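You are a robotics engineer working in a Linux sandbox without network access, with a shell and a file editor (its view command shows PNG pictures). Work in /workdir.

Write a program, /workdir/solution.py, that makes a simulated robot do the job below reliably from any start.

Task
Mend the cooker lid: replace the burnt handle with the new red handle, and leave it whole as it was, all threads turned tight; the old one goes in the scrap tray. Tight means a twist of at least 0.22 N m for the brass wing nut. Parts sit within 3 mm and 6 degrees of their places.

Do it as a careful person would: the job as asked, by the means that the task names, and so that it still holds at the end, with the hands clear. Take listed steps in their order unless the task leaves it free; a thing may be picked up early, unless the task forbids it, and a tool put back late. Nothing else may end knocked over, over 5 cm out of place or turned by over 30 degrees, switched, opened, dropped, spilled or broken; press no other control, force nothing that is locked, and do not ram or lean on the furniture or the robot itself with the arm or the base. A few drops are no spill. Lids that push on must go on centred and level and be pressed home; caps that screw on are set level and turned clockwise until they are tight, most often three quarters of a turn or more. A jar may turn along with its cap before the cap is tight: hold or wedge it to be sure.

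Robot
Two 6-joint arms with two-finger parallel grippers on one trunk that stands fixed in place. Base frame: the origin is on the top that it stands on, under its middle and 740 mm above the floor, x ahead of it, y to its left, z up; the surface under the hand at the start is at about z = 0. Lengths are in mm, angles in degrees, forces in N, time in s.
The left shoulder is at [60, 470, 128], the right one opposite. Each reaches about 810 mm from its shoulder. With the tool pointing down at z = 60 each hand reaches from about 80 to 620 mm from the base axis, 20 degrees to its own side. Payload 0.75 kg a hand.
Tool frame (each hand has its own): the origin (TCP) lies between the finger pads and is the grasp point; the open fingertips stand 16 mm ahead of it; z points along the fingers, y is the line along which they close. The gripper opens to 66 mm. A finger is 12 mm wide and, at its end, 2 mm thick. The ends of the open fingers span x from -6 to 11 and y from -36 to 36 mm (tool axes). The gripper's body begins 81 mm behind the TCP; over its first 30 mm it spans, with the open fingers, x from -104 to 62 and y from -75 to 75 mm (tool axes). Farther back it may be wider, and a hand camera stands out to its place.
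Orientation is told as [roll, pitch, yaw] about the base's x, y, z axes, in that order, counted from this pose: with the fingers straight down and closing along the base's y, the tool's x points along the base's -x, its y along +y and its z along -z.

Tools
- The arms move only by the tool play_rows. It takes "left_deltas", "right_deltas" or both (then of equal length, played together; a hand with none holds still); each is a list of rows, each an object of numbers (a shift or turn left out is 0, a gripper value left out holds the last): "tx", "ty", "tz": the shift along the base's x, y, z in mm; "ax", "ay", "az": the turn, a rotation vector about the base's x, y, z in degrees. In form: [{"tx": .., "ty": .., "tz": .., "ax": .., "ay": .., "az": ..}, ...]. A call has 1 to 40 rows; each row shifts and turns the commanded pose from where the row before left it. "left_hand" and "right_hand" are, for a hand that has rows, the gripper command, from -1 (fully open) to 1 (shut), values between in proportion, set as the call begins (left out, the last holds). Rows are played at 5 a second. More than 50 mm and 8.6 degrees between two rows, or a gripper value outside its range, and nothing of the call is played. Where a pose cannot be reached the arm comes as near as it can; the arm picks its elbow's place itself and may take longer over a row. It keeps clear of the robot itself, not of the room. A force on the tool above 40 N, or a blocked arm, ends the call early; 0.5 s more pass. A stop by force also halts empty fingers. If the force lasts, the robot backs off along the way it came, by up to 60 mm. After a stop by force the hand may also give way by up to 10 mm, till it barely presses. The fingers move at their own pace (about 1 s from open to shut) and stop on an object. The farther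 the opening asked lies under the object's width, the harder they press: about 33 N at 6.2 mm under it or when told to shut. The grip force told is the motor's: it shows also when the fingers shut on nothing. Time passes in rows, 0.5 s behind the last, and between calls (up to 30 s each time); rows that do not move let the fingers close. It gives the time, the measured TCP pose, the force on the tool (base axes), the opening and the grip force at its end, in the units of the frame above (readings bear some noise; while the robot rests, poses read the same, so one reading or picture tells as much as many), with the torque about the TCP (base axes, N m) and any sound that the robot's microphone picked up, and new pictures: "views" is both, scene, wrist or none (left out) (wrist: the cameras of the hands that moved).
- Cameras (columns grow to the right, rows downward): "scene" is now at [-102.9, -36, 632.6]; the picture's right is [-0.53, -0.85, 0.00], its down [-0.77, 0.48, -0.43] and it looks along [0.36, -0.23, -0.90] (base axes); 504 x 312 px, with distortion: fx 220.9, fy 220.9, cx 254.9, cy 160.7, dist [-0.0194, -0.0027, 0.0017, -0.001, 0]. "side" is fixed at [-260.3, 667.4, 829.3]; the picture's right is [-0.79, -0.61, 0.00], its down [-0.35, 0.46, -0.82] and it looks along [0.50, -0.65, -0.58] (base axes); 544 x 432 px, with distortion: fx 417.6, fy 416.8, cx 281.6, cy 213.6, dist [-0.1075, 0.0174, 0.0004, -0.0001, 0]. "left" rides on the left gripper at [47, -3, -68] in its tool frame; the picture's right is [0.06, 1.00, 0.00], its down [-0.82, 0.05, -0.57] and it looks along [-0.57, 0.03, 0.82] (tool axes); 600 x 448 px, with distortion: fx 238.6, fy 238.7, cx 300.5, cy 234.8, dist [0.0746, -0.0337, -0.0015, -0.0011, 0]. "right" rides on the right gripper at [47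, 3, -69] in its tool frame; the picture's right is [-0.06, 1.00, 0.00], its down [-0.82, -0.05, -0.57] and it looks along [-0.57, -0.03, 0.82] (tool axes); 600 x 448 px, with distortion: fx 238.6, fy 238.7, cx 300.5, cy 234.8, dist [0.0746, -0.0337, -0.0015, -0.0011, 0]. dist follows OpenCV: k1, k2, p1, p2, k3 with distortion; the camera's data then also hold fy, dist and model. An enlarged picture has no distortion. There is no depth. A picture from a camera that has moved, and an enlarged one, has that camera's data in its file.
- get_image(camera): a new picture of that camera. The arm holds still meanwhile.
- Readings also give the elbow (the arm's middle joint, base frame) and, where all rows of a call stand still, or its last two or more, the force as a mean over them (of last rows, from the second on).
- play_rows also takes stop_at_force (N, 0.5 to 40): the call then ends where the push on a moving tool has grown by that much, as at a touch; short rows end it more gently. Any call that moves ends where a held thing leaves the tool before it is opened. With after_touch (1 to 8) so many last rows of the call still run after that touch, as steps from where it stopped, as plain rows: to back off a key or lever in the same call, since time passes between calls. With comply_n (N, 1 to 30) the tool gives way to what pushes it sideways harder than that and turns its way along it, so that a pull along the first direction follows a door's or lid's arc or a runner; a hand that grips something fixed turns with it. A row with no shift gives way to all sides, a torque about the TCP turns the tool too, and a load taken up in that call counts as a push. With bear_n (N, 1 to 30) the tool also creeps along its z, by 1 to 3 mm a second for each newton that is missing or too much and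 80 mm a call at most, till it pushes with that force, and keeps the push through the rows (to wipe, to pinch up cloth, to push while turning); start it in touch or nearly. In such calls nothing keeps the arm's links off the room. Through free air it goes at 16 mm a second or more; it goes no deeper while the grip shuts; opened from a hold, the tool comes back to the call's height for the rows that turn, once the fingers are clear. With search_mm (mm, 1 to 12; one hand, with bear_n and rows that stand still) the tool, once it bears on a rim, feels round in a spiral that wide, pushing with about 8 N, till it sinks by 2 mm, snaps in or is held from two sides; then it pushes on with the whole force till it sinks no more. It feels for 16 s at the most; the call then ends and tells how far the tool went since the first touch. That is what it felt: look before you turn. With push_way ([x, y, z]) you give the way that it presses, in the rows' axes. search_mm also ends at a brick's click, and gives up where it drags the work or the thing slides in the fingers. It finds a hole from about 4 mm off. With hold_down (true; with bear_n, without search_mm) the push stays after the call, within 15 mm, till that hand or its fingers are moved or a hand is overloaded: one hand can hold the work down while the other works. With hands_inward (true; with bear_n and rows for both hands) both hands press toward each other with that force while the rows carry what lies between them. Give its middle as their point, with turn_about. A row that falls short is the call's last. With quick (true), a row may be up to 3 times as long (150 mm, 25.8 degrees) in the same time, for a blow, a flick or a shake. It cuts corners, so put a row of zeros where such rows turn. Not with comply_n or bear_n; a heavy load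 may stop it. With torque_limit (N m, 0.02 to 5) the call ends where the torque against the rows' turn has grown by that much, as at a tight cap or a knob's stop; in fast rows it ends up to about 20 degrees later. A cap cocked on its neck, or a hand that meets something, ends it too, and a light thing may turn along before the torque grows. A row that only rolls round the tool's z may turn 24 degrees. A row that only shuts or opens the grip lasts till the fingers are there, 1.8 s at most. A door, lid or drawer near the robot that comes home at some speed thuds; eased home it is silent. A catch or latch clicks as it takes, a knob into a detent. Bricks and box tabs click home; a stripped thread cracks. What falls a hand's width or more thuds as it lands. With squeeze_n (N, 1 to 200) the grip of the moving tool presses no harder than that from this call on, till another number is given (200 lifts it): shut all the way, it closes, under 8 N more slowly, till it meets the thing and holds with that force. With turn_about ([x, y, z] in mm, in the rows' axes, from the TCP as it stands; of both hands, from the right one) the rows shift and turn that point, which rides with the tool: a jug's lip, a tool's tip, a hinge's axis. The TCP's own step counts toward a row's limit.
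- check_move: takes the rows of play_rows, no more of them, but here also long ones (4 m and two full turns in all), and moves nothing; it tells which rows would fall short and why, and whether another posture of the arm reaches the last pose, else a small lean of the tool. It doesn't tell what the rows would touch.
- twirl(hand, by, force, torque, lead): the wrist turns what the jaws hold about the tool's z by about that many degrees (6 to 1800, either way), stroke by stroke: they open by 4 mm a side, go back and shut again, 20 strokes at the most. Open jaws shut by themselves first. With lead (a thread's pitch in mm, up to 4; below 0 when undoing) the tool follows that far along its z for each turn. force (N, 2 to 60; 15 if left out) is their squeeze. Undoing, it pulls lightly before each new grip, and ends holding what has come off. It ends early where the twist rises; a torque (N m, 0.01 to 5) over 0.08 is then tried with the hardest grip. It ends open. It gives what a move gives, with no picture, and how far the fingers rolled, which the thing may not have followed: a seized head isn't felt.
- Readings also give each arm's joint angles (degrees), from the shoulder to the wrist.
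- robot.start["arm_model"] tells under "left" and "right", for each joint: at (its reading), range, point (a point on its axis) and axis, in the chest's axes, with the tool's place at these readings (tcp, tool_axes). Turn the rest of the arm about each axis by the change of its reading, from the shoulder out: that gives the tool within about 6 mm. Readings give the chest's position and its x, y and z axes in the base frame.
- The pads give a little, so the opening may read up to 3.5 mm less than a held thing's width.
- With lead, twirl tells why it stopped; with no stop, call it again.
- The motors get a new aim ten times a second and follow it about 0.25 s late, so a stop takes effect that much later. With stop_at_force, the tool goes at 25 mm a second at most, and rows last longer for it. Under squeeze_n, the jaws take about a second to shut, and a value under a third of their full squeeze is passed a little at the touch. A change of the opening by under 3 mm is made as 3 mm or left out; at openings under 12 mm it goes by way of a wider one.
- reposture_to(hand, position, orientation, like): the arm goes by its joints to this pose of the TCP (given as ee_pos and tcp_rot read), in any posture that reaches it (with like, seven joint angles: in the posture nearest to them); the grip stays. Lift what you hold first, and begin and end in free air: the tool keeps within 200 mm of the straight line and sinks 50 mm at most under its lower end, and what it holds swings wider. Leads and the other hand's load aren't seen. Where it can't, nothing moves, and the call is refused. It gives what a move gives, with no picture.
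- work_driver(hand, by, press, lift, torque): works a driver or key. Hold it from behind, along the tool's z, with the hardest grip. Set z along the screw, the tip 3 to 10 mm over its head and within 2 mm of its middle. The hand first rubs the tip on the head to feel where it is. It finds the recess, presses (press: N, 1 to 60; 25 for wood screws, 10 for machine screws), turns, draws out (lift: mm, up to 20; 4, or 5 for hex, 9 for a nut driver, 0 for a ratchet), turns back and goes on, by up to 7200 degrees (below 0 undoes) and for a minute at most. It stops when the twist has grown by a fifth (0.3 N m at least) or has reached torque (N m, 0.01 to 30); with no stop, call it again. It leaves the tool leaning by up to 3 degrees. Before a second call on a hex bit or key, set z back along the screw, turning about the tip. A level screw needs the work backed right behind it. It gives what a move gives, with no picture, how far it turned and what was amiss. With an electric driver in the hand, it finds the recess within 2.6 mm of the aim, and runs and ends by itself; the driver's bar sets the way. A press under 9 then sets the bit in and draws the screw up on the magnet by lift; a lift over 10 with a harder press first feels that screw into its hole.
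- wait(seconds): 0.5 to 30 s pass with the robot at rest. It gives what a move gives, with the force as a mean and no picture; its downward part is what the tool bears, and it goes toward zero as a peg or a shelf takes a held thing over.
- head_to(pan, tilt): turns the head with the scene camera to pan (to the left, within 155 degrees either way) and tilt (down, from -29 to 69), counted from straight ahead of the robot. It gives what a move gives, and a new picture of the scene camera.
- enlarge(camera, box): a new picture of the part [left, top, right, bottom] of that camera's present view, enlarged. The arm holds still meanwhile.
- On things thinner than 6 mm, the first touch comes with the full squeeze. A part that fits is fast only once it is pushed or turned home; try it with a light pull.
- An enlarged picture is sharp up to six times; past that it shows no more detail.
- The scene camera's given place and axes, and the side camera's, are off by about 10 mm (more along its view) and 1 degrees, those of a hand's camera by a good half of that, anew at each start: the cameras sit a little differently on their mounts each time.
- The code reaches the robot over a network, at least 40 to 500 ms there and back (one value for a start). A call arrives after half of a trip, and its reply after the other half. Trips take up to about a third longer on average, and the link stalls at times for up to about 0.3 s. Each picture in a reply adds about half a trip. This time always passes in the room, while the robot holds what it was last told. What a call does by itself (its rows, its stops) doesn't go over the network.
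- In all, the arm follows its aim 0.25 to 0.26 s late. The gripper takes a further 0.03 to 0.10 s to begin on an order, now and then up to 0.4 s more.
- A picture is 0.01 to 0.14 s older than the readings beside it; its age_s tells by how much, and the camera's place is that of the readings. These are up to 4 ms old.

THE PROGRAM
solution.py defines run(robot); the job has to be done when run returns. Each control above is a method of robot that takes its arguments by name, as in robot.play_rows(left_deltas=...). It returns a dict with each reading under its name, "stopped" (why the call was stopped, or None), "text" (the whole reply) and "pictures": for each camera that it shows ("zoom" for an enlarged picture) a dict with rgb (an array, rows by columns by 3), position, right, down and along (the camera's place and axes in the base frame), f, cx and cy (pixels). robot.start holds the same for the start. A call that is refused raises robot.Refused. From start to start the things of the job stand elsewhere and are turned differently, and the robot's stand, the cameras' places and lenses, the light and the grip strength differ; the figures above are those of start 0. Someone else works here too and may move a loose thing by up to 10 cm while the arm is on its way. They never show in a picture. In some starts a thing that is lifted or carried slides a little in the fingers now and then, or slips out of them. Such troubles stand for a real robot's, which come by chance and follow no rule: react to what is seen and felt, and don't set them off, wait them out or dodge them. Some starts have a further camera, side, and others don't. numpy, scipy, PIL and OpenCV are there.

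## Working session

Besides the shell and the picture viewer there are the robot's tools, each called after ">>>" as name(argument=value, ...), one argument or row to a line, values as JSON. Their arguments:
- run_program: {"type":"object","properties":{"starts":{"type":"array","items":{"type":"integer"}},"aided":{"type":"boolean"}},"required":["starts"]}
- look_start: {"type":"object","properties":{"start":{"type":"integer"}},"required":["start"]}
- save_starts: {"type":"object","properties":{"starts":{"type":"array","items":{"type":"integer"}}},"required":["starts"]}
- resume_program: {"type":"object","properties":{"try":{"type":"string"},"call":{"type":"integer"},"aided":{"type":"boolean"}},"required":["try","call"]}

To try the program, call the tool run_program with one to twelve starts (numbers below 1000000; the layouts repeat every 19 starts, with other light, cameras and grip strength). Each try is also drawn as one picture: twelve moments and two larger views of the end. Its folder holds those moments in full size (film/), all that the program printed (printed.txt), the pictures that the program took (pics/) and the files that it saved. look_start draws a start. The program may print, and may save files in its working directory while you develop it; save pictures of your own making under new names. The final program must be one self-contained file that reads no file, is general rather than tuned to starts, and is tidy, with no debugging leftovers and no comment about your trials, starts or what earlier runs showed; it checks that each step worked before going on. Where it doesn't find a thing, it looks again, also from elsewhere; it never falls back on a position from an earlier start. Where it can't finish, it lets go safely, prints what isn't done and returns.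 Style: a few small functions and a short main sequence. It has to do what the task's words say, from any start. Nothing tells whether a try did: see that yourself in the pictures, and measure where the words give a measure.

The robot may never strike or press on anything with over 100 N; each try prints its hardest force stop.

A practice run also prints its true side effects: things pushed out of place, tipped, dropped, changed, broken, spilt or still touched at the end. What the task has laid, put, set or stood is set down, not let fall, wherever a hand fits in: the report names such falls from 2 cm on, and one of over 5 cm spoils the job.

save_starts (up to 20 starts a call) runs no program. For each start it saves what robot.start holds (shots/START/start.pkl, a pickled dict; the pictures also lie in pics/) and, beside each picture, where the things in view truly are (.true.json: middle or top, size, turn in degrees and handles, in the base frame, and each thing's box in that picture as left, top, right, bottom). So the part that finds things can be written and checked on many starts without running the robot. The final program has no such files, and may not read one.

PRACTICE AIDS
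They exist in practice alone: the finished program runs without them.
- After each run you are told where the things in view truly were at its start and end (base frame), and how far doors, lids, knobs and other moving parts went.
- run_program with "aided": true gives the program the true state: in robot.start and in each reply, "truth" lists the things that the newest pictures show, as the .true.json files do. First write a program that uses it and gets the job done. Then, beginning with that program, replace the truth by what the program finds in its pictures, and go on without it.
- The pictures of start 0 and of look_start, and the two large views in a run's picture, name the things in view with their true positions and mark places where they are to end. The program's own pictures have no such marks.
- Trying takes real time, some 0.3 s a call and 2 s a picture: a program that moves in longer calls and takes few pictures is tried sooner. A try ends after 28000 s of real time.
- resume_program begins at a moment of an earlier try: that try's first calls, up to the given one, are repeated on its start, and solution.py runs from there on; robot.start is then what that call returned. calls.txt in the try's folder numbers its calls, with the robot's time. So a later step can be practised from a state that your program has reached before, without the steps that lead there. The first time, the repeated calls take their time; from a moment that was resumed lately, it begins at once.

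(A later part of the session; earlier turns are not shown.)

View /workdir/pics/m.png

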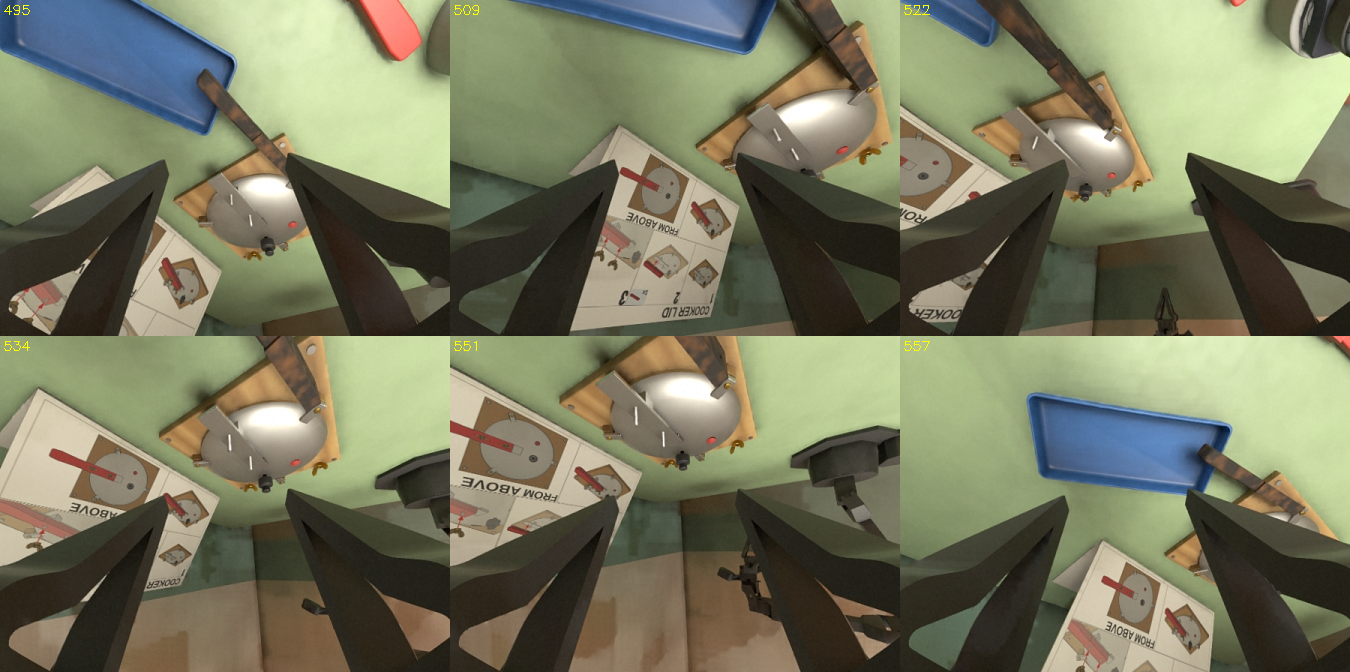

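```bash
cd /workdir && ls && wc -l src/*.py && cat solution.py | head -50
```

```text
__pycache__
ba0.py
ba1.pkl
ba1.py
build.py
dev.py
devlog.py
f1.py
fallback_033.py
final_043.py
fr.pkl
g_f.py
g_h.py
g_l.pkl
g_l.py
geo.py
inj.py
k1.py
k2.py
k3.py
k4.py
k5.py
k6.py
k7.py
k8.py
kin.py
lay.py
lint.py
lm.py
mont.py
pics
plot.py
runs
shots
solution.py
src
src_017
src_027
src_032
src_034
src_037
src_041
src_043
src_old
start0
state_hover.pkl
state_hub.pkl
state_off.pkl
state_s0.pkl
state_s1.pkl
state_s10.pkl
state_s11.pkl
state_s2.pkl
state_s3.pkl
state_s4.pkl
state_s5.pkl
state_s6.pkl
state_s7.pkl
state_s8.pkl
state_s9.pkl
state_tips.pkl
summ.py
t10.py
t11.py
t12.py
t13.py
t14.py
t15.py
t16.py
t17.py
t18.py
t19.py
t2.py
t20.py
t21.py
t22.py
t23.py
t24.py
t25.py
t3.py
t4.py
t5.py
t6.py
t7.py
t8.py
t9.py
t_find.py
tracks.pkl
v.py
vis.py
xhead.py
   70 src/a_geom.py
  173 src/b_vision.py
  137 src/c_shapes.py
  279 src/d_arm.py
  189 src/e_find.py
  348 src/f_task.py
  128 src/g_job.py
 1324 total
exec(open('/workdir/xhead.py').read()); exec(open('/workdir/inj.py').read())
ATTEMPTS=4
def run(robot):
    job=begin(robot,'036_start40','3'); s=job.scene; seat=raised(s.lid.pose,SEAT_Z)
    arm=job.use(job.arms['right']); locate(arm,s.tray); sight(arm,s.tray)
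    debug('INJECT old on lid')
    drop_handle(job,s.old,bed_in(arm,s.tray),raised(s.lid.pose@place(5,-22,0,8),86)); keep(job,'i1')
    print('scrap',job.persist(job.scrap,s.old),job.robot.n); truth(job.robot,('burnt','tray')); keep(job,'i2')
    for k,(where,told) in enumerate(((raised(seat@place(3,-10,0,5),34),(0,0)),(place(330,-150,120,-100),(40,60)),(raised(seat@place(0,0),27),(0,0)))):
        debug('INJECT new',where[:3,3])
        job.use(arm); s.new.lost=True; drop_handle(job,s.new,seat,where); s.new.pose=place(*told)@s.new.pose; keep(job,'j%d'%k)
        ok=job.persist(job.fit,s.new); print('fit',ok,job.robot.n); truth(job.robot,('handle','tray'))
        if not ok: break
```

```bash
cd /workdir && cat src/a_geom.py src/b_vision.py src/c_shapes.py
```

```text
"""Mend the cooker lid: wing nuts off, burnt handle into the scrap tray, red handle on, wing nuts tight.

Things are found by fitting the outlines of their shapes to pictures. The arms are soft and their readings
are off, so every look through a hand's camera also corrects where that hand is thought to be.
The steps and the main sequence are at the end of the file.
"""
from itertools import product

import cv2
import numpy as np
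from scipy.ndimage import gaussian_filter1d, map_coordinates
from scipy.spatial import ConvexHull
from scipy.spatial.transform import Rotation

# ---------------------------------------------------------------- poses (4 x 4, mm and degrees)


def frame(shift=(0, 0, 0), turn=(0, 0, 0)):
    """The pose with this origin and this rotation vector."""
    pose = np.eye(4)
    pose[:3, :3] = cv2.Rodrigues(np.radians(np.asarray(turn, float)))[0]
    pose[:3, 3] = shift
    return pose


def place(x=0.0, y=0.0, z=0.0, yaw=0.0):
    return frame((x, y, z), (0, 0, yaw))


def inverse(pose):
    return np.linalg.inv(pose)


def apply(pose, points):
    return np.asarray(points, float) @ pose[:3, :3].T + pose[:3, 3]


def gap(pose, goal):
    """The shift and the rotation vector that take a pose to a goal, in the outer axes."""
    turn = Rotation.from_matrix(goal[:3, :3] @ pose[:3, :3].T).as_rotvec(degrees=True)
    return np.r_[goal[:3, 3] - pose[:3, 3], turn]


def nudged(pose, step):
    """The pose after a step such as gap returns."""
    moved = frame(pose[:3, 3] + step[:3], step[3:])
    moved[:3, :3] = moved[:3, :3] @ pose[:3, :3]
    return moved


def raised(pose, height):
    return place(z=height) @ pose


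def yaw_of(pose):
    return np.degrees(np.arctan2(pose[1, 0], pose[0, 0]))


def tilt_of(pose):
    return np.degrees(np.arccos(np.clip(pose[2, 2], -1, 1)))


def wrap(angle, period=360.0):
    return (angle + period / 2) % period - period / 2


def size(vector):
    return float(np.linalg.norm(vector))


# ---------------------------------------------------------------- fitting shapes to pictures


class Solid:
    """A convex body."""

    def __init__(self, corners):
        hull = ConvexHull(np.asarray(corners, float))
        self.corners, self.planes = hull.points, hull.equations
        pairs = [(a, b) for a, row in enumerate(hull.neighbors) for b in row if a < b]
        self.faces = np.array(pairs)
        self.edges = hull.points[[np.intersect1d(*hull.simplices[[a, b]]) for a, b in pairs]]

    def rim(self, eye, spacing):
        """Points on the outline seen from the eye, with the outward direction at each."""
        facing = self.planes[:, :3] @ eye + self.planes[:, 3] > 0
        ends = self.edges[facing[self.faces[:, 0]] != facing[self.faces[:, 1]]]
        along = ends[:, 1] - ends[:, 0]
        counts = np.round(np.linalg.norm(along, axis=1) / spacing + 0.3).astype(int)
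        which = np.repeat(np.arange(len(ends)), counts)
        share = (np.arange(len(which)) - np.r_[0, np.cumsum(counts)][which] + 0.5) / counts[which]
        points = ends[which, 0] + along[which] * share[:, None]
        out = np.cross(along[which], points - eye)
        out *= np.sign(np.sum(out * (points - self.corners.mean(0)), 1))[:, None]
        return points, out / np.linalg.norm(out, axis=1)[:, None]

    def distance(self, points):
        """About how far the nearest of the points is from the body; below 0 inside it."""
        return (np.atleast_2d(points) @ self.planes[:, :3].T + self.planes[:, 3]).max(1).min()

    def covers(self, eye, points, depth=np.inf, margin=0.0):
        """Which sight lines to the points meet the body, within depth times their length."""
        rate = (points - eye) @ self.planes[:, :3].T
        at = (margin - self.planes[:, :3] @ eye - self.planes[:, 3]) / np.where(rate == 0, 1e-9, rate)
        enter = np.where(rate < 0, at, 0).max(1)
        return (enter < np.where(rate >= 0, at, np.inf).min(1)) & (enter < depth)


class Feature:
    """Bodies whose common outline, above a floor, shows as a step of at least `contrast` in a mix of log colours.

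    `tint` is the mix in which they stand out from afar.
    """

    def __init__(self, solids, mix, contrast, spacing, floor=-np.inf, tint=None):
        self.solids, self.contrast, self.spacing, self.floor = solids, contrast, spacing, floor
        self.mix, self.tint = np.array(mix), np.array(tint or mix)
        corners = np.vstack([solid.corners for solid in solids])
        self.middle, self.half = (corners.max(0) + corners.min(0)) / 2, np.ptp(corners, axis=0) / 2

    def rim(self, eye):
        found = []
        for solid in self.solids:
            points, out = solid.rim(eye, self.spacing)
            free = points[:, 2] > self.floor
            for other in self.solids:
                if other is not solid:
                    free &= ~other.covers(eye, points, margin=0.3 * self.spacing)
            found.append(np.c_[points, out][free])
        return np.hsplit(np.vstack(found), 2)


class Picture:
    """A camera's picture with its lens; points are given in the camera's own axes."""

    def __init__(self, data):
        self.rgb = data["rgb"].astype(np.float32)
        self.focal = np.array([data["f"], data.get("fy", data["f"])])
        self.centre = np.array([data["cx"], data["cy"]])
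        self.dist = data.get("dist", np.zeros(5))
        self.size = np.array(self.rgb.shape[1::-1])
        self.pose = frame(data["position"])
        axes = np.column_stack([data["right"], data["down"], data["along"]])
        self.pose[:3, :3] = Rotation.from_matrix(axes).as_matrix()

    def pixels(self, points):
        """Where the points show; those far outside the field land outside the picture."""
        k1, k2, p1, p2, k3 = self.dist
        x, y = (points[:, :2] / np.maximum(points[:, 2:], 1.0)).T
        r2 = np.minimum(x * x + y * y, 2.6)
        gain = 1 + r2 * (k1 + r2 * (k2 + r2 * k3))
        bent = np.c_[x * gain + 2 * p1 * x * y + p2 * (r2 + 2 * x * x),
                     y * gain + 2 * p2 * x * y + p1 * (r2 + 2 * y * y)]
        return bent * self.focal + self.centre

    def shows(self, pixels, border=3):
        return np.all((pixels > border) & (pixels < self.size - 1 - border), axis=-1)

    def box(self, point, span):
        """The part of the picture that shows a span in mm round a point."""
        half = np.clip(span / 2 * self.focal[0] / max(point[2], 1.0) / self.size[0], 0.085, 0.49) * self.size
        middle = np.clip(self.pixels(point[None])[0], half, self.size - half)
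        return np.r_[middle - half, middle + half].round().astype(int).tolist()

    def edges(self, pixels, normals, feature, reach):
        """The offset to the feature's best edge along each normal, and whether there is one."""
        steps = np.arange(-reach - 5, reach + 5.1, 0.5)
        across = normals[:, None, ::-1] * [1, -1] * np.array([-1.0, 0, 1])[:, None]
        probes = ((pixels[:, None] + across)[:, None] + normals[:, None, None] * steps[:, None, None]).T[::-1]
        colours = np.stack([map_coordinates(plane, probes, order=1, mode="nearest").mean(0).T
                            for plane in self.rgb.transpose(2, 0, 1)], axis=2)
        drop = -8 * gaussian_filter1d(np.log(colours + 10) @ feature.mix, 2.2, axis=1, order=1)
        peaks = (drop > feature.contrast) & (drop >= np.roll(drop, 1, 1)) & (drop >= np.roll(drop, -1, 1))
        merit = peaks * (abs(steps) <= reach) * np.minimum(drop, 3 * feature.contrast) * (1 - 0.5 * abs(steps) / reach)
        best = np.clip(merit.argmax(1), 7, len(steps) - 8)
        near = colours[np.arange(len(best))[:, None], best[:, None] + np.arange(-6, 7)]
        change = np.maximum(np.einsum("nsc,nc->ns", np.diff(near, axis=1), near[:, -2] - near[:, 1]), 1e-6) ** 2
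        return steps[best] + change @ np.arange(-2.75, 3, 0.5) / change.sum(1), merit.max(1) > 0


def match(picture, feature, pose, hiding, reach):
    """Outline points of a feature at this pose, their edge pixels and normals, and which were found.

    The pose and those of the hiding bodies are in the camera's axes; reach is in mm.
    """
    points, out = feature.rim(inverse(pose)[:3, 3])
    seen = apply(pose, points)
    pixels = picture.pixels(seen)
    free = picture.shows(pixels) & (seen[:, 2] > 20)
    for solid, at in hiding:
        back = inverse(at)
        free &= ~solid.covers(back[:3, 3], apply(back, seen), depth=0.995, margin=0.7)
    points, out, seen, pixels = points[free], out[free], seen[free], pixels[free]
    if not len(points):
        return points, pixels, pixels, np.zeros(0, bool)
    along = picture.pixels(seen + 1e-4 * np.cross(out @ pose[:3, :3].T, seen)) - pixels
    normals = along[:, ::-1] * [1, -1] / np.linalg.norm(along, axis=1)[:, None]
    normals *= np.sign(np.sum((picture.pixels(apply(pose, points + 0.1 * out)) - pixels) * normals, 1))[:, None]
    reach = np.clip(reach * picture.focal[0] / np.median(seen[:, 2]), 2.5, 45)
    offset, good = picture.edges(pixels, normals, feature, reach)
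    return points, pixels + normals * offset[:, None], normals, good


def fit(guess, spread, views, reaches):
    """Adjust numbers with a prior covariance until the views' outlines lie on the pictures' edges.

    views(numbers) lists (picture, feature, pose, hiding). Returns the numbers, their covariance
    and, for each view, how many outline points lie on an edge and how many are in sight.
    """
    numbers, prior = np.array(guess, float), np.linalg.inv(spread)
    for reach in reaches:
        matches = [match(*view, reach) for view in views(numbers)]

        def misfit(trial):
            return np.concatenate([
                np.sum((picture.pixels(apply(pose, points)) - pixels) * normals, 1)
                for (picture, _, pose, _), (points, pixels, normals, _) in zip(views(trial), matches)])

        good = np.concatenate([found[3] for found in matches])
        error = misfit(numbers)
        slopes = np.column_stack([(misfit(numbers + 0.01 * unit) - error) / 0.01 for unit in np.eye(len(numbers))])
        step = np.zeros(len(numbers))
        for _ in range(12):
            left = error + slopes @ step
            scale = max(0.6, 1.5 * np.median(abs(left[good]))) if good.any() else 1.0
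            weights = good / (scale ** 2 + left ** 2) / 4
            known = slopes.T @ (slopes * weights[:, None]) + prior
            step = -np.linalg.solve(known, slopes.T @ (weights * error) + prior @ (numbers - guess))
        numbers += step
    hits = np.split(good & (abs(error + slopes @ step) < 1.5), np.cumsum([len(found[3]) for found in matches])[:-1])
    return numbers, np.linalg.inv(known), np.array([(hit.sum(), len(hit)) for hit in hits])


def share(hits):
    """The part of the outline points in sight that lie on an edge."""
    return np.sum(hits[..., 0]) / max(np.sum(hits[..., 1]), 5)


def merit_of(hits):
    """How well a thing fits, from the hits of its features; it is poor if one of them is hardly found."""
    return min(share(hits), *(0.3 + share(row) for row in hits))


# ---------------------------------------------------------------- the parts
# The lid's frame stands on the table under the inner stud, with x toward the outer stud.
# A handle's frame is at the foot of its end hole, a nut's at the foot of its bore (x along the wings).


def prism(half_outline, low, high):
    return Solid([(x, side * y, z) for x, y in half_outline for side in (-1, 1) for z in (low, high)])


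def cylinder(x, y, radius, low, high, sides=16):
    angles = np.arange(sides) * 2 * np.pi / sides
    return Solid([(x + radius * np.cos(a), y + radius * np.sin(a), z) for a in angles for z in (low, high)])


def wing(side):
    outline = [(5.5, 2), (12.8, 4.9), (17.7, 12.4), (16.85, 19.55), (11, 19.55), (5.5, 8.5)]
    return Solid([(side * x, y, z) for x, z in outline for y in (-1.8, 1.8)])


def finger(side, whole):
    corners = [(x, y, 16) for x in (-1.6, 8.4) for y in (0, 1.5)]
    if whole:
        corners += [(x, y, -44) for x in (-23.2, 20.2) for y in (5.9, 28.6)]
        corners += [(x, y, -65) for x in (-31, 20) for y in (8, 60)]
    else:
        corners += [(x, y, -14) for x in (-12.4, 14.3) for y in (2.95, 15.1)]
    return Solid([(x, side * y, z) for x, y, z in corners])


RED, BRASS, BLUE, GREY, DARK = (1, -1, 0), (0, 1, -1), (0, -1, 1), (-1, 0, 1), (-0.3, -0.5, -0.2)
STUDS, SEAT_Z, STUD_TOP, BOARD_TOP, TRAY_FLOOR = (0.0, 60.0), 50.0, 74.0, 14.1, 4.0
NUT_SEAT_Z, NUT_FREE_Z = 66.0, 72.2

BOARD = Feature([prism([(-174.1, 117.1), (84.2, 117.1)], -0.7, BOARD_TOP)], RED, 0.15, 10)
BUTTON = Feature([cylinder(-80, -50.1, 7.9, 39.7, 41.1)], RED, 0.3, 3)
SCREWS = [Feature([cylinder(x, y, 3.8, BOARD_TOP, 16.4, 12)], GREY, 0.2, 2) for x in (-163.8, 74) for y in (-107, 107)]
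STUD = Feature([Solid(np.vstack([cylinder(0, 0, 3, 66, 73).corners, cylinder(0, 0, 2, 66, STUD_TOP).corners]))],
               (-1, 1, 0), 0.25, 0.7, floor=69)
NUT = Feature([cylinder(0, 0, 6.85, 0, 8.7, 24), wing(-1), wing(1)], BRASS, 0.25, 1.5, tint=(0.5, 0.5, -1))
BAR = [prism([(-17.9, 14.9), (77, 14.9)], 0, 16), prism([(76, 12.2), (150, 15.7), (171.5, 12.7)], 0.5, 14)]
NEW_BAR, OLD_BAR = Feature(BAR, RED, 0.3, 4), Feature(BAR, (0, 0, -1), 0.25, 4)
HOLES = Feature([cylinder(x, 0, 3.85, 15.99, 16, 12) for x in STUDS], (-1, 0, 0), 0.3, 1.5)
TRAY = Feature([prism([(-120, 45), (-115, 50), (115, 50), (120, 45)], 0, 30)], BLUE, 0.2, 8)
FINGERS = {side: finger(side, True) for side in (-1, 1)}
FINGER_ENDS = {side: Feature([finger(side, False)], DARK, 0.25, 1) for side in (-1, 1)}
DOME = Solid(np.vstack([cylinder(-45, 0, radius, BOARD_TOP, top, 32).corners
                        for radius, top in ((106, 22), (100, 27.3), (84, 34.4), (65, 38.4), (20, 44))]))
CLAMPS = [Solid(apply(place(-45, yaw=yaw), prism([(98, 9), (128, 9)], BOARD_TOP, 34).corners))
          for yaw in (60, -60, 180)]
VALVE = cylinder(-85, 9, 13, 40, 68)

# How far a thing may be from where it is expected: along x, y, z in mm, then about them in degrees.
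FLAT, FREE = (8, 8, 0.01, 0.01, 0.01, 6), (5, 5, 4, 4, 4, 6)
FIXED, ON_STUD = (0.01,) * 6, (0.01, 0.01, 1, 0.01, 0.01, 20)


class Part:
    """A thing of the job: its outlines, the spot and span for a close look, and where it was last seen.

    A search tries it in all its `lies`; where it is expected, its `turns` are tried.
    On level ground it rests in one of its `stances`. `slack` is how far it may slide in the fingers.
    What a search finds is not `sure` before a close look; until then, searches begin at the `last` sure place.
    """

    lies, turns, stances = [place(yaw=yaw) for yaw in (0, 90, 180, 270)], (0,), [place()]

    def __init__(self, name, features, focus, span, bodies=()):
        self.name, self.features, self.focus, self.span = name, features, focus, span
        self.bodies = features[0].solids + list(bodies)
        self.pose, self.held, self.leeway = None, None, FLAT
        self.lost, self.sure, self.last = True, True, None

    def middle(self, pose=None):
        return apply(self.pose if pose is None else pose, self.features[0].middle)

    def lowest(self, pose):
        return min(apply(pose, body.corners)[:, 2].min() for body in self.bodies)

    def put(self, pose, leeway):
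        self.pose, self.leeway, self.lost = pose, leeway, False


class Handle(Part):
    lies = [place(shift, yaw=yaw) @ frame(turn=(0, pitch, 0))
            for shift, pitch, yaw in product((0, 22, -22), (0, 8, -8, 25, -25), (0, 180))]
    slack = (3, 0.5, 2, 2, 8, 2)


class Nut(Part):
    """A wing nut with its stud; `height` is how high the turns counted have taken it, or None off the stud."""

    lies = [place(yaw=yaw) @ frame(turn=(roll, 0, 0)) for roll in (0, 5, 113, -113) for yaw in range(0, 180, 30)]
    stances = [frame(turn=(roll, 0, 0)) for roll in (0, 113, -113)]
    slack, turns = (1.5, 0.3, 1.5, 1, 4, 6), (0, 22, -22, 45, -45, 68, -68, 90)

    def __init__(self, name):
        super().__init__(name, [NUT], NUT.middle, 55)
        self.stud = self.height = None

    def thread(self, height, yaw):
        self.height = height
        self.put(self.stud @ place(z=height, yaw=yaw), ON_STUD)


class Scene:
    """The things of the job."""

    def __init__(self):
        self.lid = Part("lid", [BOARD, BUTTON], BOARD.middle, 400, [DOME, VALVE, *CLAMPS])
        self.tray = Part("scrap tray", [TRAY], TRAY.middle, 300)
        self.old = Handle("burnt handle", [OLD_BAR], (50, 0, 8), 180)
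        self.new = Handle("red handle", [NEW_BAR, HOLES], (30, 0, 16), 110)
        self.nuts = [Nut("inner wing nut"), Nut("outer wing nut")]

    def others(self, part):
        return [other for other in (self.lid, self.tray, self.old, self.new, *self.nuts) if other is not part]

    def clearance(self, part, points):
        """How far these points are from everything but the part."""
        return min(body.distance(apply(inverse(other.pose), points))
                   for other in self.others(part) for body in other.bodies)

    def finger_room(self, part, grip, opening):
        """How far the open fingers, 3 mm above a grip on a part, are from other things."""
        edges = np.vstack(np.linspace(*np.split(FINGERS[1].corners[:8], 2), 13)) + (0, opening / 2, 0)
        return self.clearance(part, apply(raised(part.pose @ grip, 3), np.vstack([edges, edges * (1, -1, 1)])))

    def rest(self, part, pose):
        """Note where a part was seen; one that about rests on the board or the table does so exactly."""
        middle = apply(inverse(self.lid.pose), part.middle(pose)) * (1, 1, 0)
        floor = BOARD_TOP * (BOARD.solids[0].distance(middle) < 0)
        part.put(pose, FREE)
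        for stance in part.stances:
            level = pose @ inverse(stance)
            resting = place(*pose[:3, 3], yaw_of(level)) @ stance
            if tilt_of(level) < 9 and abs(part.lowest(resting) - floor) < 12:
                part.put(raised(resting, floor - part.lowest(resting)), FLAT)
```

```bash
cd /workdir && cat src/d_arm.py src/e_find.py
```

```text
# ---------------------------------------------------------------- the arms

DOWN, TCP = frame(turn=(0, 180, 0)), np.eye(4)
TRAVEL_Z, EMPTY = 135.0, 1.0
CLOSE, NEAR, FAR = (4, 3, 2, 1, 0.7), (9, 7, 4, 2, 1, 0.7), (18, 14, 10, 7, 4, 2, 1)


class Trouble(Exception):
    """A step that could not be done."""


class Arm:
    """One arm. It makes up for its joints' friction and learns from its camera where its hand truly is.

    Goals are true poses, of the tool or of the frame `held` that rides with it.
    """

    JOINTS = [0, 1, 3, 4, 5, 6]

    def __init__(self, robot, side, scene):
        self.robot, self.side, self.scene = robot, side, scene
        model, chest = robot.start["arm_model"][side], np.array(robot.start["chest position"])
        self.points = np.array(model["point"])[self.JOINTS] + chest
        self.axes = np.array(model["axis"])[self.JOINTS]
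        self.axes /= np.linalg.norm(self.axes, axis=1)[:, None]
        self.zero = np.array(model["at"])[self.JOINTS]
        self.tool = frame(chest + model["tcp"])
        self.tool[:3, :3] = Rotation.from_matrix(np.transpose(model["tool_axes"])).as_matrix()
        self.clockwise = -np.sign(self.axes[5, 2])
        self.load, self.landmarks = None, []
        self.note(robot.start)
        self.view = Picture(robot.start["pictures"][side])
        self.eye = self.mount = inverse(self.forward(self.angles)[0]) @ self.view.pose
        self.errors, self.spread = np.zeros(9), np.diag([2.0] * 6 + [10.0] * 3) ** 2
        self.aim, self.way = self.angles.copy(), 0

    def forward(self, angles, held=TCP):
        """The pose at these joint angles, and how it changes with each of them."""
        pose, lines = np.eye(4), []
        for point, axis, angle in zip(self.points, self.axes, angles - self.zero):
            lines.append((apply(pose, point), pose[:3, :3] @ axis))
            turn = frame(turn=axis * angle)
            turn[:3, 3] = point - turn[:3, :3] @ point
            pose = pose @ turn
        pose = pose @ self.tool @ held
        points, axes = np.swapaxes(lines, 0, 1)
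        return pose, np.c_[np.radians(np.cross(axes, pose[:3, 3] - points)), axes].T

    def solve(self, goal, angles, held=TCP, free=1.0, weights=np.ones(6)):
        """The joint angles, near these, at which the free joints come nearest to a pose."""
        for _ in range(40):
            pose, slopes = self.forward(angles, held)
            slopes = slopes * free * weights[:, None]
            step = np.linalg.solve(slopes.T @ slopes + 0.01 * np.eye(6), slopes.T @ (gap(pose, goal) * weights))
            angles = angles + step * min(1, 20 / max(abs(step).max(), 1e-9))
            if abs(step).max() < 0.002:
                break
        return angles

    def note(self, reply, may_stop=False):
        """Take in the readings of a reply; a lost load or an unlooked-for stop is trouble."""
        self.stopped, side = reply.get("stopped"), self.side
        read = frame(reply[f"{side}_ee_pos"])
        read[:3, :3] = Rotation.from_euler("xyz", reply[f"{side}_tcp_rot"], degrees=True).as_matrix()
        self.angles = self.solve(read @ DOWN, np.array(reply[f"{side}_joint angles"])[self.JOINTS])
        self.width, self.roll = reply[f"{side}_gripper_width"], self.angles[5] * self.clockwise
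        self.push, self.twist = reply[f"{side}_wrist_force"][2], reply[f"{side}_torque"][2]
        if self.stopped:
            debug("stopped", self.stopped)  #D
            self.aim, self.way = self.angles + self.lead(self.angles, 0), 0
        if self.load and self.width < EMPTY:
            part, self.load = self.load, None
            part.pose, part.lost = self.pose(part.held), True
            raise Trouble(f"the {part.name} has slipped out of the fingers")
        if self.stopped and not may_stop:
            raise Trouble(f"the {side} arm was stopped ({self.stopped})")

    def pose(self, held=TCP, errors=None):
        errors = self.errors if errors is None else errors
        return frame(errors[6:]) @ self.forward(self.angles + errors[:6], held)[0]

    def angles_for(self, goal, held=TCP):
        """The joint angles for a goal, with the elbow up and the last joint within half a turn."""
        goal = frame(-self.errors[6:]) @ goal
        angles = np.array([self.bearing((goal @ inverse(held))[:3, 3]) * self.axes[0, 2], 0, 90, 0, 90, 0])
        angles[5] = -self.clockwise * gap(self.forward(angles, held)[0], goal)[5]
        angles = self.solve(goal, angles, held) - self.errors[:6]
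        angles[5] = wrap(angles[5])
        return angles

    def roll_for(self, goal, held=TCP):
        """The last joint's angle at a goal, clockwise from above."""
        return self.angles_for(goal, held)[5] * self.clockwise

    def bearing(self, point):
        return np.degrees(np.arctan2(*(point - self.points[0])[1::-1]))

    def reach(self, pose):
        return size((pose[:3, 3] - self.points[0])[:2])

    def lead(self, angles, way):
        """How far the aims must lie from the joints to move each this way (-1 or 1) or to hold it (0)."""
        far = (self.reach(self.forward(angles)[0]) - 450) / 100
        sag = np.array([0, -1.25 - 0.32 * far, -0.55, 0, 0.15, 0])
        return sag + way * np.array([0.13, 1.08 + 0.2 * far, 0.3, 0.04, 0.12, 0.2])

    def play(self, aims, **options):
        """Send rows that take the commanded pose through these joint aims."""
        poses = [self.forward(aim)[0] for aim in [self.aim] + list(aims)]
        rows = []
        for step in map(gap, poses, poses[1:]):
            roll = size(step[:5]) < 0.01
            count = int(max(size(step[:3]) / 48, size(step[3:]) / (23.5 if roll else 8.4))) + 1
            rows += [dict(zip(("tx", "ty", "tz", "ax", "ay", "az"), (step / count).tolist()))] * count
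        self.aim = aims[-1]
        for first in range(0, len(rows), 40):
            reply = self.robot.play_rows(**{f"{self.side}_deltas": rows[first:first + 40]}, **options)
            self.note(reply, may_stop="torque_limit" in options)
            if self.stopped:
                break

    def anchor(self, aim=None):
        """Go to a joint aim outright, or stay: this sets the commanded pose, which drifts with rows and stops."""
        aim = self.angles + self.lead(self.angles, 0) if aim is None else aim
        pose = self.forward(aim)[0] @ DOWN
        turn = Rotation.from_matrix(pose[:3, :3]).as_euler("xyz", degrees=True)
        reply = self.robot.reposture_to(hand=self.side, position=pose[:3, 3].tolist(), orientation=turn.tolist(),
                                        like=np.insert(aim, 2, 0).tolist())
        self.aim, self.way = aim, 0
        self.note(reply)

    def drive(self, angles, pace=30.0, rest=1, **options):
        """Take the joints straight to these angles, at about `pace` mm a row, making up for the last shortfall."""
        step = angles - self.angles
        shortfall = np.clip(self.aim - self.angles - self.lead(self.angles, self.way), -0.4, 0.4)
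        self.way = np.sign(step) * (abs(step) > 0.03)
        count = int(size(abs(self.forward(angles)[1][:3] * step).sum(1)) / 1.4 / pace + abs(step[5]) / 8.2) + 1
        path = list(np.linspace(self.angles, angles, count + 1)[1:]) + [angles] * rest
        self.play([point + self.lead(point, self.way) + shortfall for point in path], **options)
        self.spread[:6, :6] += np.diag(0.015 * np.minimum(abs(step), 30)) ** 2

    def move(self, goal, held=TCP, **options):
        angles = self.angles_for(goal, held)
        miss = gap(frame(self.errors[6:]) @ self.forward(angles + self.errors[:6], held)[0], goal)
        if size(miss) > 1: debug("REACH", miss)  #D
        if size(miss) > 15:
            raise Trouble(f"a place is beyond the {self.side} arm's reach")
        self.drive(angles, **options)

    def ease(self, goal, held, rise):
        """A step of a few mm by the wrist and, if it is to rise or sink, the shoulder; the tool leans a little."""
        angles = self.solve(frame(-self.errors[6:]) @ goal, self.angles + self.errors[:6], held,
                            np.array([0, rise, 0, 1, 1, 1]), np.array([1, 1, rise, 0.1, 0.1, 3]))
        self.drive(angles - self.errors[:6])

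    def arc(self, depth):
        """The joint step that takes the hand down a few mm, or up, by the shoulder alone."""
        return np.eye(6)[1] * -depth / self.forward(self.angles)[1][2, 1]

    def above(self, goal, height):
        """The pose from which the shoulder alone lowers the hand onto a goal."""
        return nudged(goal, self.forward(self.angles)[1] @ self.arc(-height) * [1, 1, 1, 0, 0, 0])

    def sink(self, depth):
        """Go down along the shoulder's arc; returns how far the hand went."""
        before = self.pose()[2, 3]
        self.drive(self.angles + self.arc(depth), pace=2)
        return before - self.pose()[2, 3]

    def touch_down(self, most):
        """Sink until something bears the hand, or by this much."""
        for _ in range(int(most)):
            went = self.sink(2)
            most -= went
            debug("sank", went, self.push)  #D
            if most < 1 or (went < 1.2 and self.push > 4):
                break

    def settle(self, goal, held=TCP, sideways=0.6, upright=1.2):
        for _ in range(8):
            miss = gap(self.pose(held), goal)
            if self.push > 12:
                raise Trouble(f"something is in the way of the {self.side} hand")
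            if size(miss[:2]) > 5 or abs(miss[2]) > 12 or size(miss[3:5]) > 2:
                self.move(goal, held)
            elif size(miss[:2]) > sideways or abs(miss[2]) > upright or abs(miss[5]) > max(sideways, 0.7):
                self.ease(goal, held, abs(miss[2]) > upright)
            else:
                break
        debug("settled", _, gap(self.pose(held), goal))  #D
        if size(miss[:2]) > sideways + 4 or abs(miss[2]) > upright + 6:
            raise Trouble(f"the {self.side} hand does not get to its place")

    def spin(self, angle, pace=23.0, **options):
        """Turn the last joint alone, clockwise from above."""
        step = np.array([0, 0, 0, 0, 0, angle * self.clockwise])
        self.play(np.linspace(self.aim, self.aim + step, int(abs(angle) / pace) + 2)[1:], **options)

    def grip(self, width):
        """Open to a width, or shut on 0; the joints are relieved meanwhile."""
        self.drive(self.angles, rest=1 if width else 4, **{f"{self.side}_hand": 1 - width / 33})

    def rise(self):
        """Go straight up to the height for travel."""
        if self.pose()[2, 3] < TRAVEL_Z - 10:
            self.drive(self.solve(raised(self.forward(self.angles)[0], TRAVEL_Z - self.pose()[2, 3]), self.angles))
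        self.anchor()

    def travel(self, goal, held=TCP):
        """Go up, across and down to a goal."""
        self.rise()
        self.move(raised(goal, max(0.0, TRAVEL_Z - (goal @ inverse(held))[2, 3])), held)
        self.move(goal, held, pace=18)

    def park(self):
        """Go out of the way, to the arm's own side."""
        self.rise()
        spot = frame((300, np.sign(self.points[0, 1]) * 520, 230)) @ DOWN
        self.anchor(self.solve(spot, np.array([0.0, 0, 90, 0, 90, 0])))

    def shoot(self, point=None, span=60.0):
        """A picture from the hand's camera, placed truly: its whole view, or a span in mm round a point."""
        if point is None:
            self.note(self.robot.wait(seconds=0.5))
            picture = self.view = Picture(self.robot.get_image(camera=self.side)["pictures"][self.side])
        else:
            box = self.view.box(apply(inverse(self.pose(self.eye)), point), span)
            picture = Picture(self.robot.enlarge(camera=self.side, box=box)["pictures"]["zoom"])
        picture.pose = self.pose(self.eye)
        return picture

    def fingers(self):
        return [(FINGERS[side], inverse(self.eye) @ place(y=side * self.width / 2)) for side in (-1, 1)]

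    def calibrate(self):
        """Find the camera's place on the hand from the fingers' outlines at two openings."""
        shots = []
        for width in (24, 66):
            self.grip(width)
            self.note(self.robot.wait(seconds=0.6))
            shots.append((self.shoot(apply(self.pose(), (3, 0, 4)), 100), self.width))

        def views(step):
            back = inverse(nudged(self.mount, step))
            return [(picture, FINGER_ENDS[side], back @ place(y=side * width / 2), ())
                    for picture, width in shots for side in (-1, 1)]

        spread = np.diag([8.0] * 3 + [0.6] * 3) ** 2
        fits = [fit([0, 0, back, 0, 0, 0], spread, views, (8, 8, 5, 3, 1.5, 0.8, 0.5)) for back in (0, -12, 12)]
        step, _, hits = max(fits, key=lambda result: result[2][:, 0].sum())
        debug("calibrated", self.side, step, hits.tolist())  #D
        if share(hits) < 0.45:
            raise Trouble(f"the {self.side} hand's camera does not make out its fingers")
        self.eye = nudged(self.mount, step)

    def look(self, pictures, things, loose=(), reaches=CLOSE, shift=(0, 0)):
        """Fit the arm's errors, and the numbers of a loose thing with the given spreads, to pictures.

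        things(numbers) lists (feature, pose in the room). Returns all numbers, their covariance
        and the hits for each of those features, then for each landmark.
        """
        hiding = self.fingers()
        if self.load:
            hiding += [(solid, inverse(self.eye) @ self.load.held) for solid in self.load.features[0].solids]

        def views(numbers):
            back = inverse(self.pose(self.eye, numbers[:9]))
            return [(picture, feature, back @ pose, hiding)
                    for feature, pose in things(numbers[9:]) + self.landmarks for picture in pictures]

        spread = np.diag(np.r_[[0.15] * 6, [0.7] * 3, loose]) ** 2
        spread[:9, :9] += self.spread
        guess = np.r_[self.errors + np.r_[np.zeros(6), shift, 0], np.zeros(len(loose))]
        numbers, spread, hits = fit(guess, spread, views, reaches)
        return numbers, spread, hits.reshape(-1, len(pictures), 2).sum(1)

    def believe(self, numbers, spread):
        self.errors, self.spread = numbers[:9], spread[:9, :9]

# ---------------------------------------------------------------- finding things

HEAD_VIEWS = ((-10, 60), (-35, 55), (15, 55), (-10, 45))


def guesses(picture, feature, base, near, radius):
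    """Poses at height `base` whose footprint is filled with the feature's colour, best first."""
    middle, half = feature.middle, feature.half
    cell = np.clip(half[1] / 5, 1.5, 4.0)
    ticks = np.arange(-radius - half[0] - 30, radius + half[0] + 30, cell)
    xs, ys = np.meshgrid(near[0] + ticks, near[1] + ticks)
    seen = apply(inverse(picture.pose), np.c_[xs.ravel(), ys.ravel(), np.full(xs.size, base + middle[2])])
    pixels = picture.pixels(seen).astype(np.float32).reshape(*xs.shape, 2)
    shown = picture.shows(pixels) & (seen[:, 2] > 20).reshape(xs.shape)
    if not shown.any():
        return []
    colour = cv2.remap((np.log(picture.rgb + 10) @ feature.tint).astype(np.float32), pixels, None, cv2.INTER_LINEAR)
    filled = np.where(shown, np.clip(((colour - np.median(colour[shown])) / feature.contrast - 1) / 3, 0, 1), 0.4)
    offsets = np.arange(-int((size(half) + 20) / cell), int((size(half) + 20) / cell) + 1) * cell
    offsets = np.stack(np.meshgrid(offsets, offsets), -1)
    yaws, scores = np.arange(0, 180, 5), []
    for yaw in yaws:
        outside = (abs(offsets @ place(yaw=yaw)[:2, :2]) - half[:2]).max(-1)
        inner, outer = (outside > -20) & (outside <= 0), (outside > 3) & (outside < 18)
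        scores.append(cv2.filter2D(filled, -1, inner / inner.sum() - outer / outer.sum()))
    best, found = np.max(scores, 0) * shown * (np.hypot(xs - near[0], ys - near[1]) < radius), []
    while len(found) < 4 and best.max() > 0.19:
        at = np.unravel_index(best.argmax(), best.shape)
        found.append(place(xs[at], ys[at], base, yaws[np.argmax([score[at] for score in scores])]) @ place(-middle[0]))
        best[np.hypot(xs - xs[at], ys - ys[at]) < 1.5 * half[0]] = 0
    return found


def confirm(picture, part, guess, hiding=()):
    """How much of a part's whole outline is found near a guess, and its pose; lying flat is held to be likelier."""
    back, pivot = inverse(picture.pose), frame(part.features[0].middle)
    ray = np.r_[gap(picture.pose, guess @ pivot)[:3], 0, 0, 0]
    reaches = np.array([12, 12, 8, 6, 4, 2, 1]) * np.clip(part.features[0].half[0] / 50, 0.5, 1.0)

    def attempt(lie):
        def pose(step):
            return nudged(guess @ pivot @ lie, step) @ inverse(pivot)

        def views(step):
            return [(picture, feature, back @ pose(step), hiding) for feature in part.features]

        tilt = 12.0 if tilt_of(lie) > 1 else 1.5
        spread = np.diag([8.0, 8.0, 5.0, tilt, tilt, 10.0]) ** 2 + np.outer(ray, ray) / 64
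        step, _, hits = fit(np.zeros(6), spread, views, reaches)
        whole = [max(len(feature.rim(inverse(at)[:3, 3])[0]), 1) for _, feature, at, _ in views(step)]
        return np.mean(hits[:, 0] / whole) - tilt / 150, pose(step)

    return max(map(attempt, part.lies), key=lambda result: result[0])


def survey(robot, part):
    """Find a part on the table with the head's camera, turning the head if need be."""
    for pan, tilt in HEAD_VIEWS:
        view = Picture(robot.head_to(pan=pan, tilt=tilt)["pictures"]["scene"])
        for guess in guesses(view, part.features[0], 0.0, (250, -80), 400):
            box = view.box(apply(inverse(view.pose), part.middle(guess)), max(360, 1.3 * part.span))
            merit, pose = confirm(Picture(robot.enlarge(camera="scene", box=box)["pictures"]["zoom"]), part, guess)
            debug("survey", part.name, merit, pose[:3, 3], yaw_of(pose), tilt_of(pose))  #D
            if merit > 0.65:
                ray = pose[:3, 3] - view.pose[:3, 3]
                part.pose = place(*(pose[:3, 3] - ray * pose[2, 3] / ray[2]), yaw_of(pose))
                return
    raise Trouble(f"the {part.name} is not to be seen")


def overlook(arm, point, height, short):
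    """Hold the hand over a point, short of it by so much or more, and pointing at it."""
    short = max(short, arm.reach(frame(point)) - 450)
    lean = -np.degrees(np.arctan2(short, height))
    arm.travel(place(*point, arm.bearing(point)) @ frame((-short, 0, height), (0, lean, 0)) @ DOWN)
    arm.grip(66)


def lock_on(arm):
    """Point a hand at the lid and teach it where the lid is."""
    lid = arm.scene.lid
    arm.landmarks = [(feature, lid.pose) for feature in lid.features + SCREWS]
    for height, short in ((200, 0), (160, 40), (240, 80)):
        overlook(arm, apply(lid.pose, BOARD.middle), height, short)
        pictures = [arm.shoot()]
        for shift in sorted(product((0, -22, 22, -44, 44), repeat=2), key=size):
            numbers, spread, hits = arm.look(pictures, lambda _: [], reaches=FAR, shift=shift)
            debug("lock on", shift, hits.tolist(), numbers)  #D
            if share(hits) > 0.65:
                return arm.believe(numbers, spread)
    raise Trouble(f"the {arm.side} hand's camera does not find the lid")


def bearings(arm, *spots):
    """Refresh where the hand is from the landmarks, with a close look at these spots."""
    pictures = [arm.shoot()] + [arm.shoot(spot, 40) for spot in spots]
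    before = arm.pose()  #D
    numbers, spread, hits = arm.look(pictures, lambda _: [])
    if share(hits) > 0.5:
        arm.believe(numbers, spread)
    debug("bearings: hand moved", gap(before, arm.pose()), hits.tolist())  #D


def best_of(attempt, choices, good=0.6):
    """The first result with a good merit (its first item), or else the best."""
    results = []
    for choice in choices:
        results.append(attempt(choice))
        if results[-1][0] > good:
            break
    return max(results, key=lambda result: result[0], default=(0, None))


def plausible(arm, part, pose):
    """Whether a fit is to be trusted: not seen end on, near the table, outside the lid, no twin and within reach."""
    middle = part.middle(pose)
    ray = middle - arm.pose(arm.eye)[:3, 3]
    twins = [other.middle() for other in arm.scene.others(part) if other.features == part.features]
    return all((abs(ray @ pose[:3, 0]) < 0.9 * size(ray),
                -15 < part.lowest(pose) < 85,
                DOME.distance(apply(inverse(arm.scene.lid.pose), middle)) > -8,
                all(size(middle - twin) > 25 for twin in twins),
                arm.reach(frame(middle)) < 720))


def locate(arm, part):
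    """Find a loose part with the hand's camera, from several places round where it was last sure to be."""
    if part.sure:
        part.last, part.sure = part.middle() * (1, 1, 0), False
    around, feature = place(*part.last, arm.bearing(part.last)), part.features[0]

    def weigh(guess):
        merit, pose = confirm(arm.shoot(part.middle(guess), 3.6 * feature.half[0]), part, guess, arm.fingers())
        debug("locate", part.name, merit, plausible(arm, part, pose), pose[:3, 3], yaw_of(pose), tilt_of(pose))  #D
        return merit * plausible(arm, part, pose), pose

    def attempt(offset):
        overlook(arm, apply(around, (*offset, 0)), 200, 0)
        view = arm.shoot()
        debug("view", offset)  #D
        found = [guess for base in (0.0, 45.0) for guess in guesses(view, feature, base, part.last, 260)]
        return best_of(weigh, found, 0.7)

    merit, pose = best_of(attempt, ((-20, 0), (-120, 0), (-40, -120), (-40, 120), (60, 0)), 0.7)
    if merit < 0.5:
        raise Trouble(f"the {arm.side} hand's camera does not find the {part.name}")
    arm.scene.rest(part, pose)


def sight(arm, part, reaches=CLOSE):
    """Measure a part where it should be, and the hand's own place with it."""
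    pictures = [arm.shoot(), arm.shoot(apply(part.pose, part.focus), part.span)]

    def attempt(yaw):
        guess = nudged(part.pose, np.r_[0, 0, 0, 0, 0, yaw])
        numbers, spread, hits = arm.look(
            pictures, lambda step: [(feature, nudged(guess, step)) for feature in part.features], part.leeway, reaches)
        debug("sight", part.name, yaw, "hand moved", gap(arm.pose(), arm.pose(errors=numbers[:9]))[:3], "thing", numbers[9:], hits.tolist())  #D
        return merit_of(hits[:len(part.features)]), nudged(guess, numbers[9:]), (numbers, spread)

    merit, pose, errors = best_of(attempt, part.turns)
    if merit < 0.42:
        part.lost = True
        raise Trouble(f"the {part.name} is not where it should be")
    part.pose, part.sure = pose, True
    arm.believe(*errors)


def in_hand(arm):
    """Measure how the hand holds its load."""
    part = arm.load
    pictures = [arm.shoot(), arm.shoot(apply(arm.pose(part.held), part.focus), part.span)]

    def attempt(yaw):
        def held(step):
            return nudged(TCP, step) @ part.held @ place(yaw=yaw)

        def views(step):
            return [(picture, feature, inverse(arm.eye) @ held(step), arm.fingers())
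                    for feature in part.features for picture in pictures]

        step, _, hits = fit(np.zeros(6), np.diag(part.slack) ** 2, views, NEAR)
        debug("in hand", part.name, yaw, arm.width, step, hits.tolist())  #D
        return merit_of(hits.reshape(-1, len(pictures), 2)), held(step)

    merit, held = best_of(attempt, part.turns[:3])
    if merit < 0.42:
        raise Trouble(f"the {part.name} is not in the hand as it should be")
    part.held = held
```

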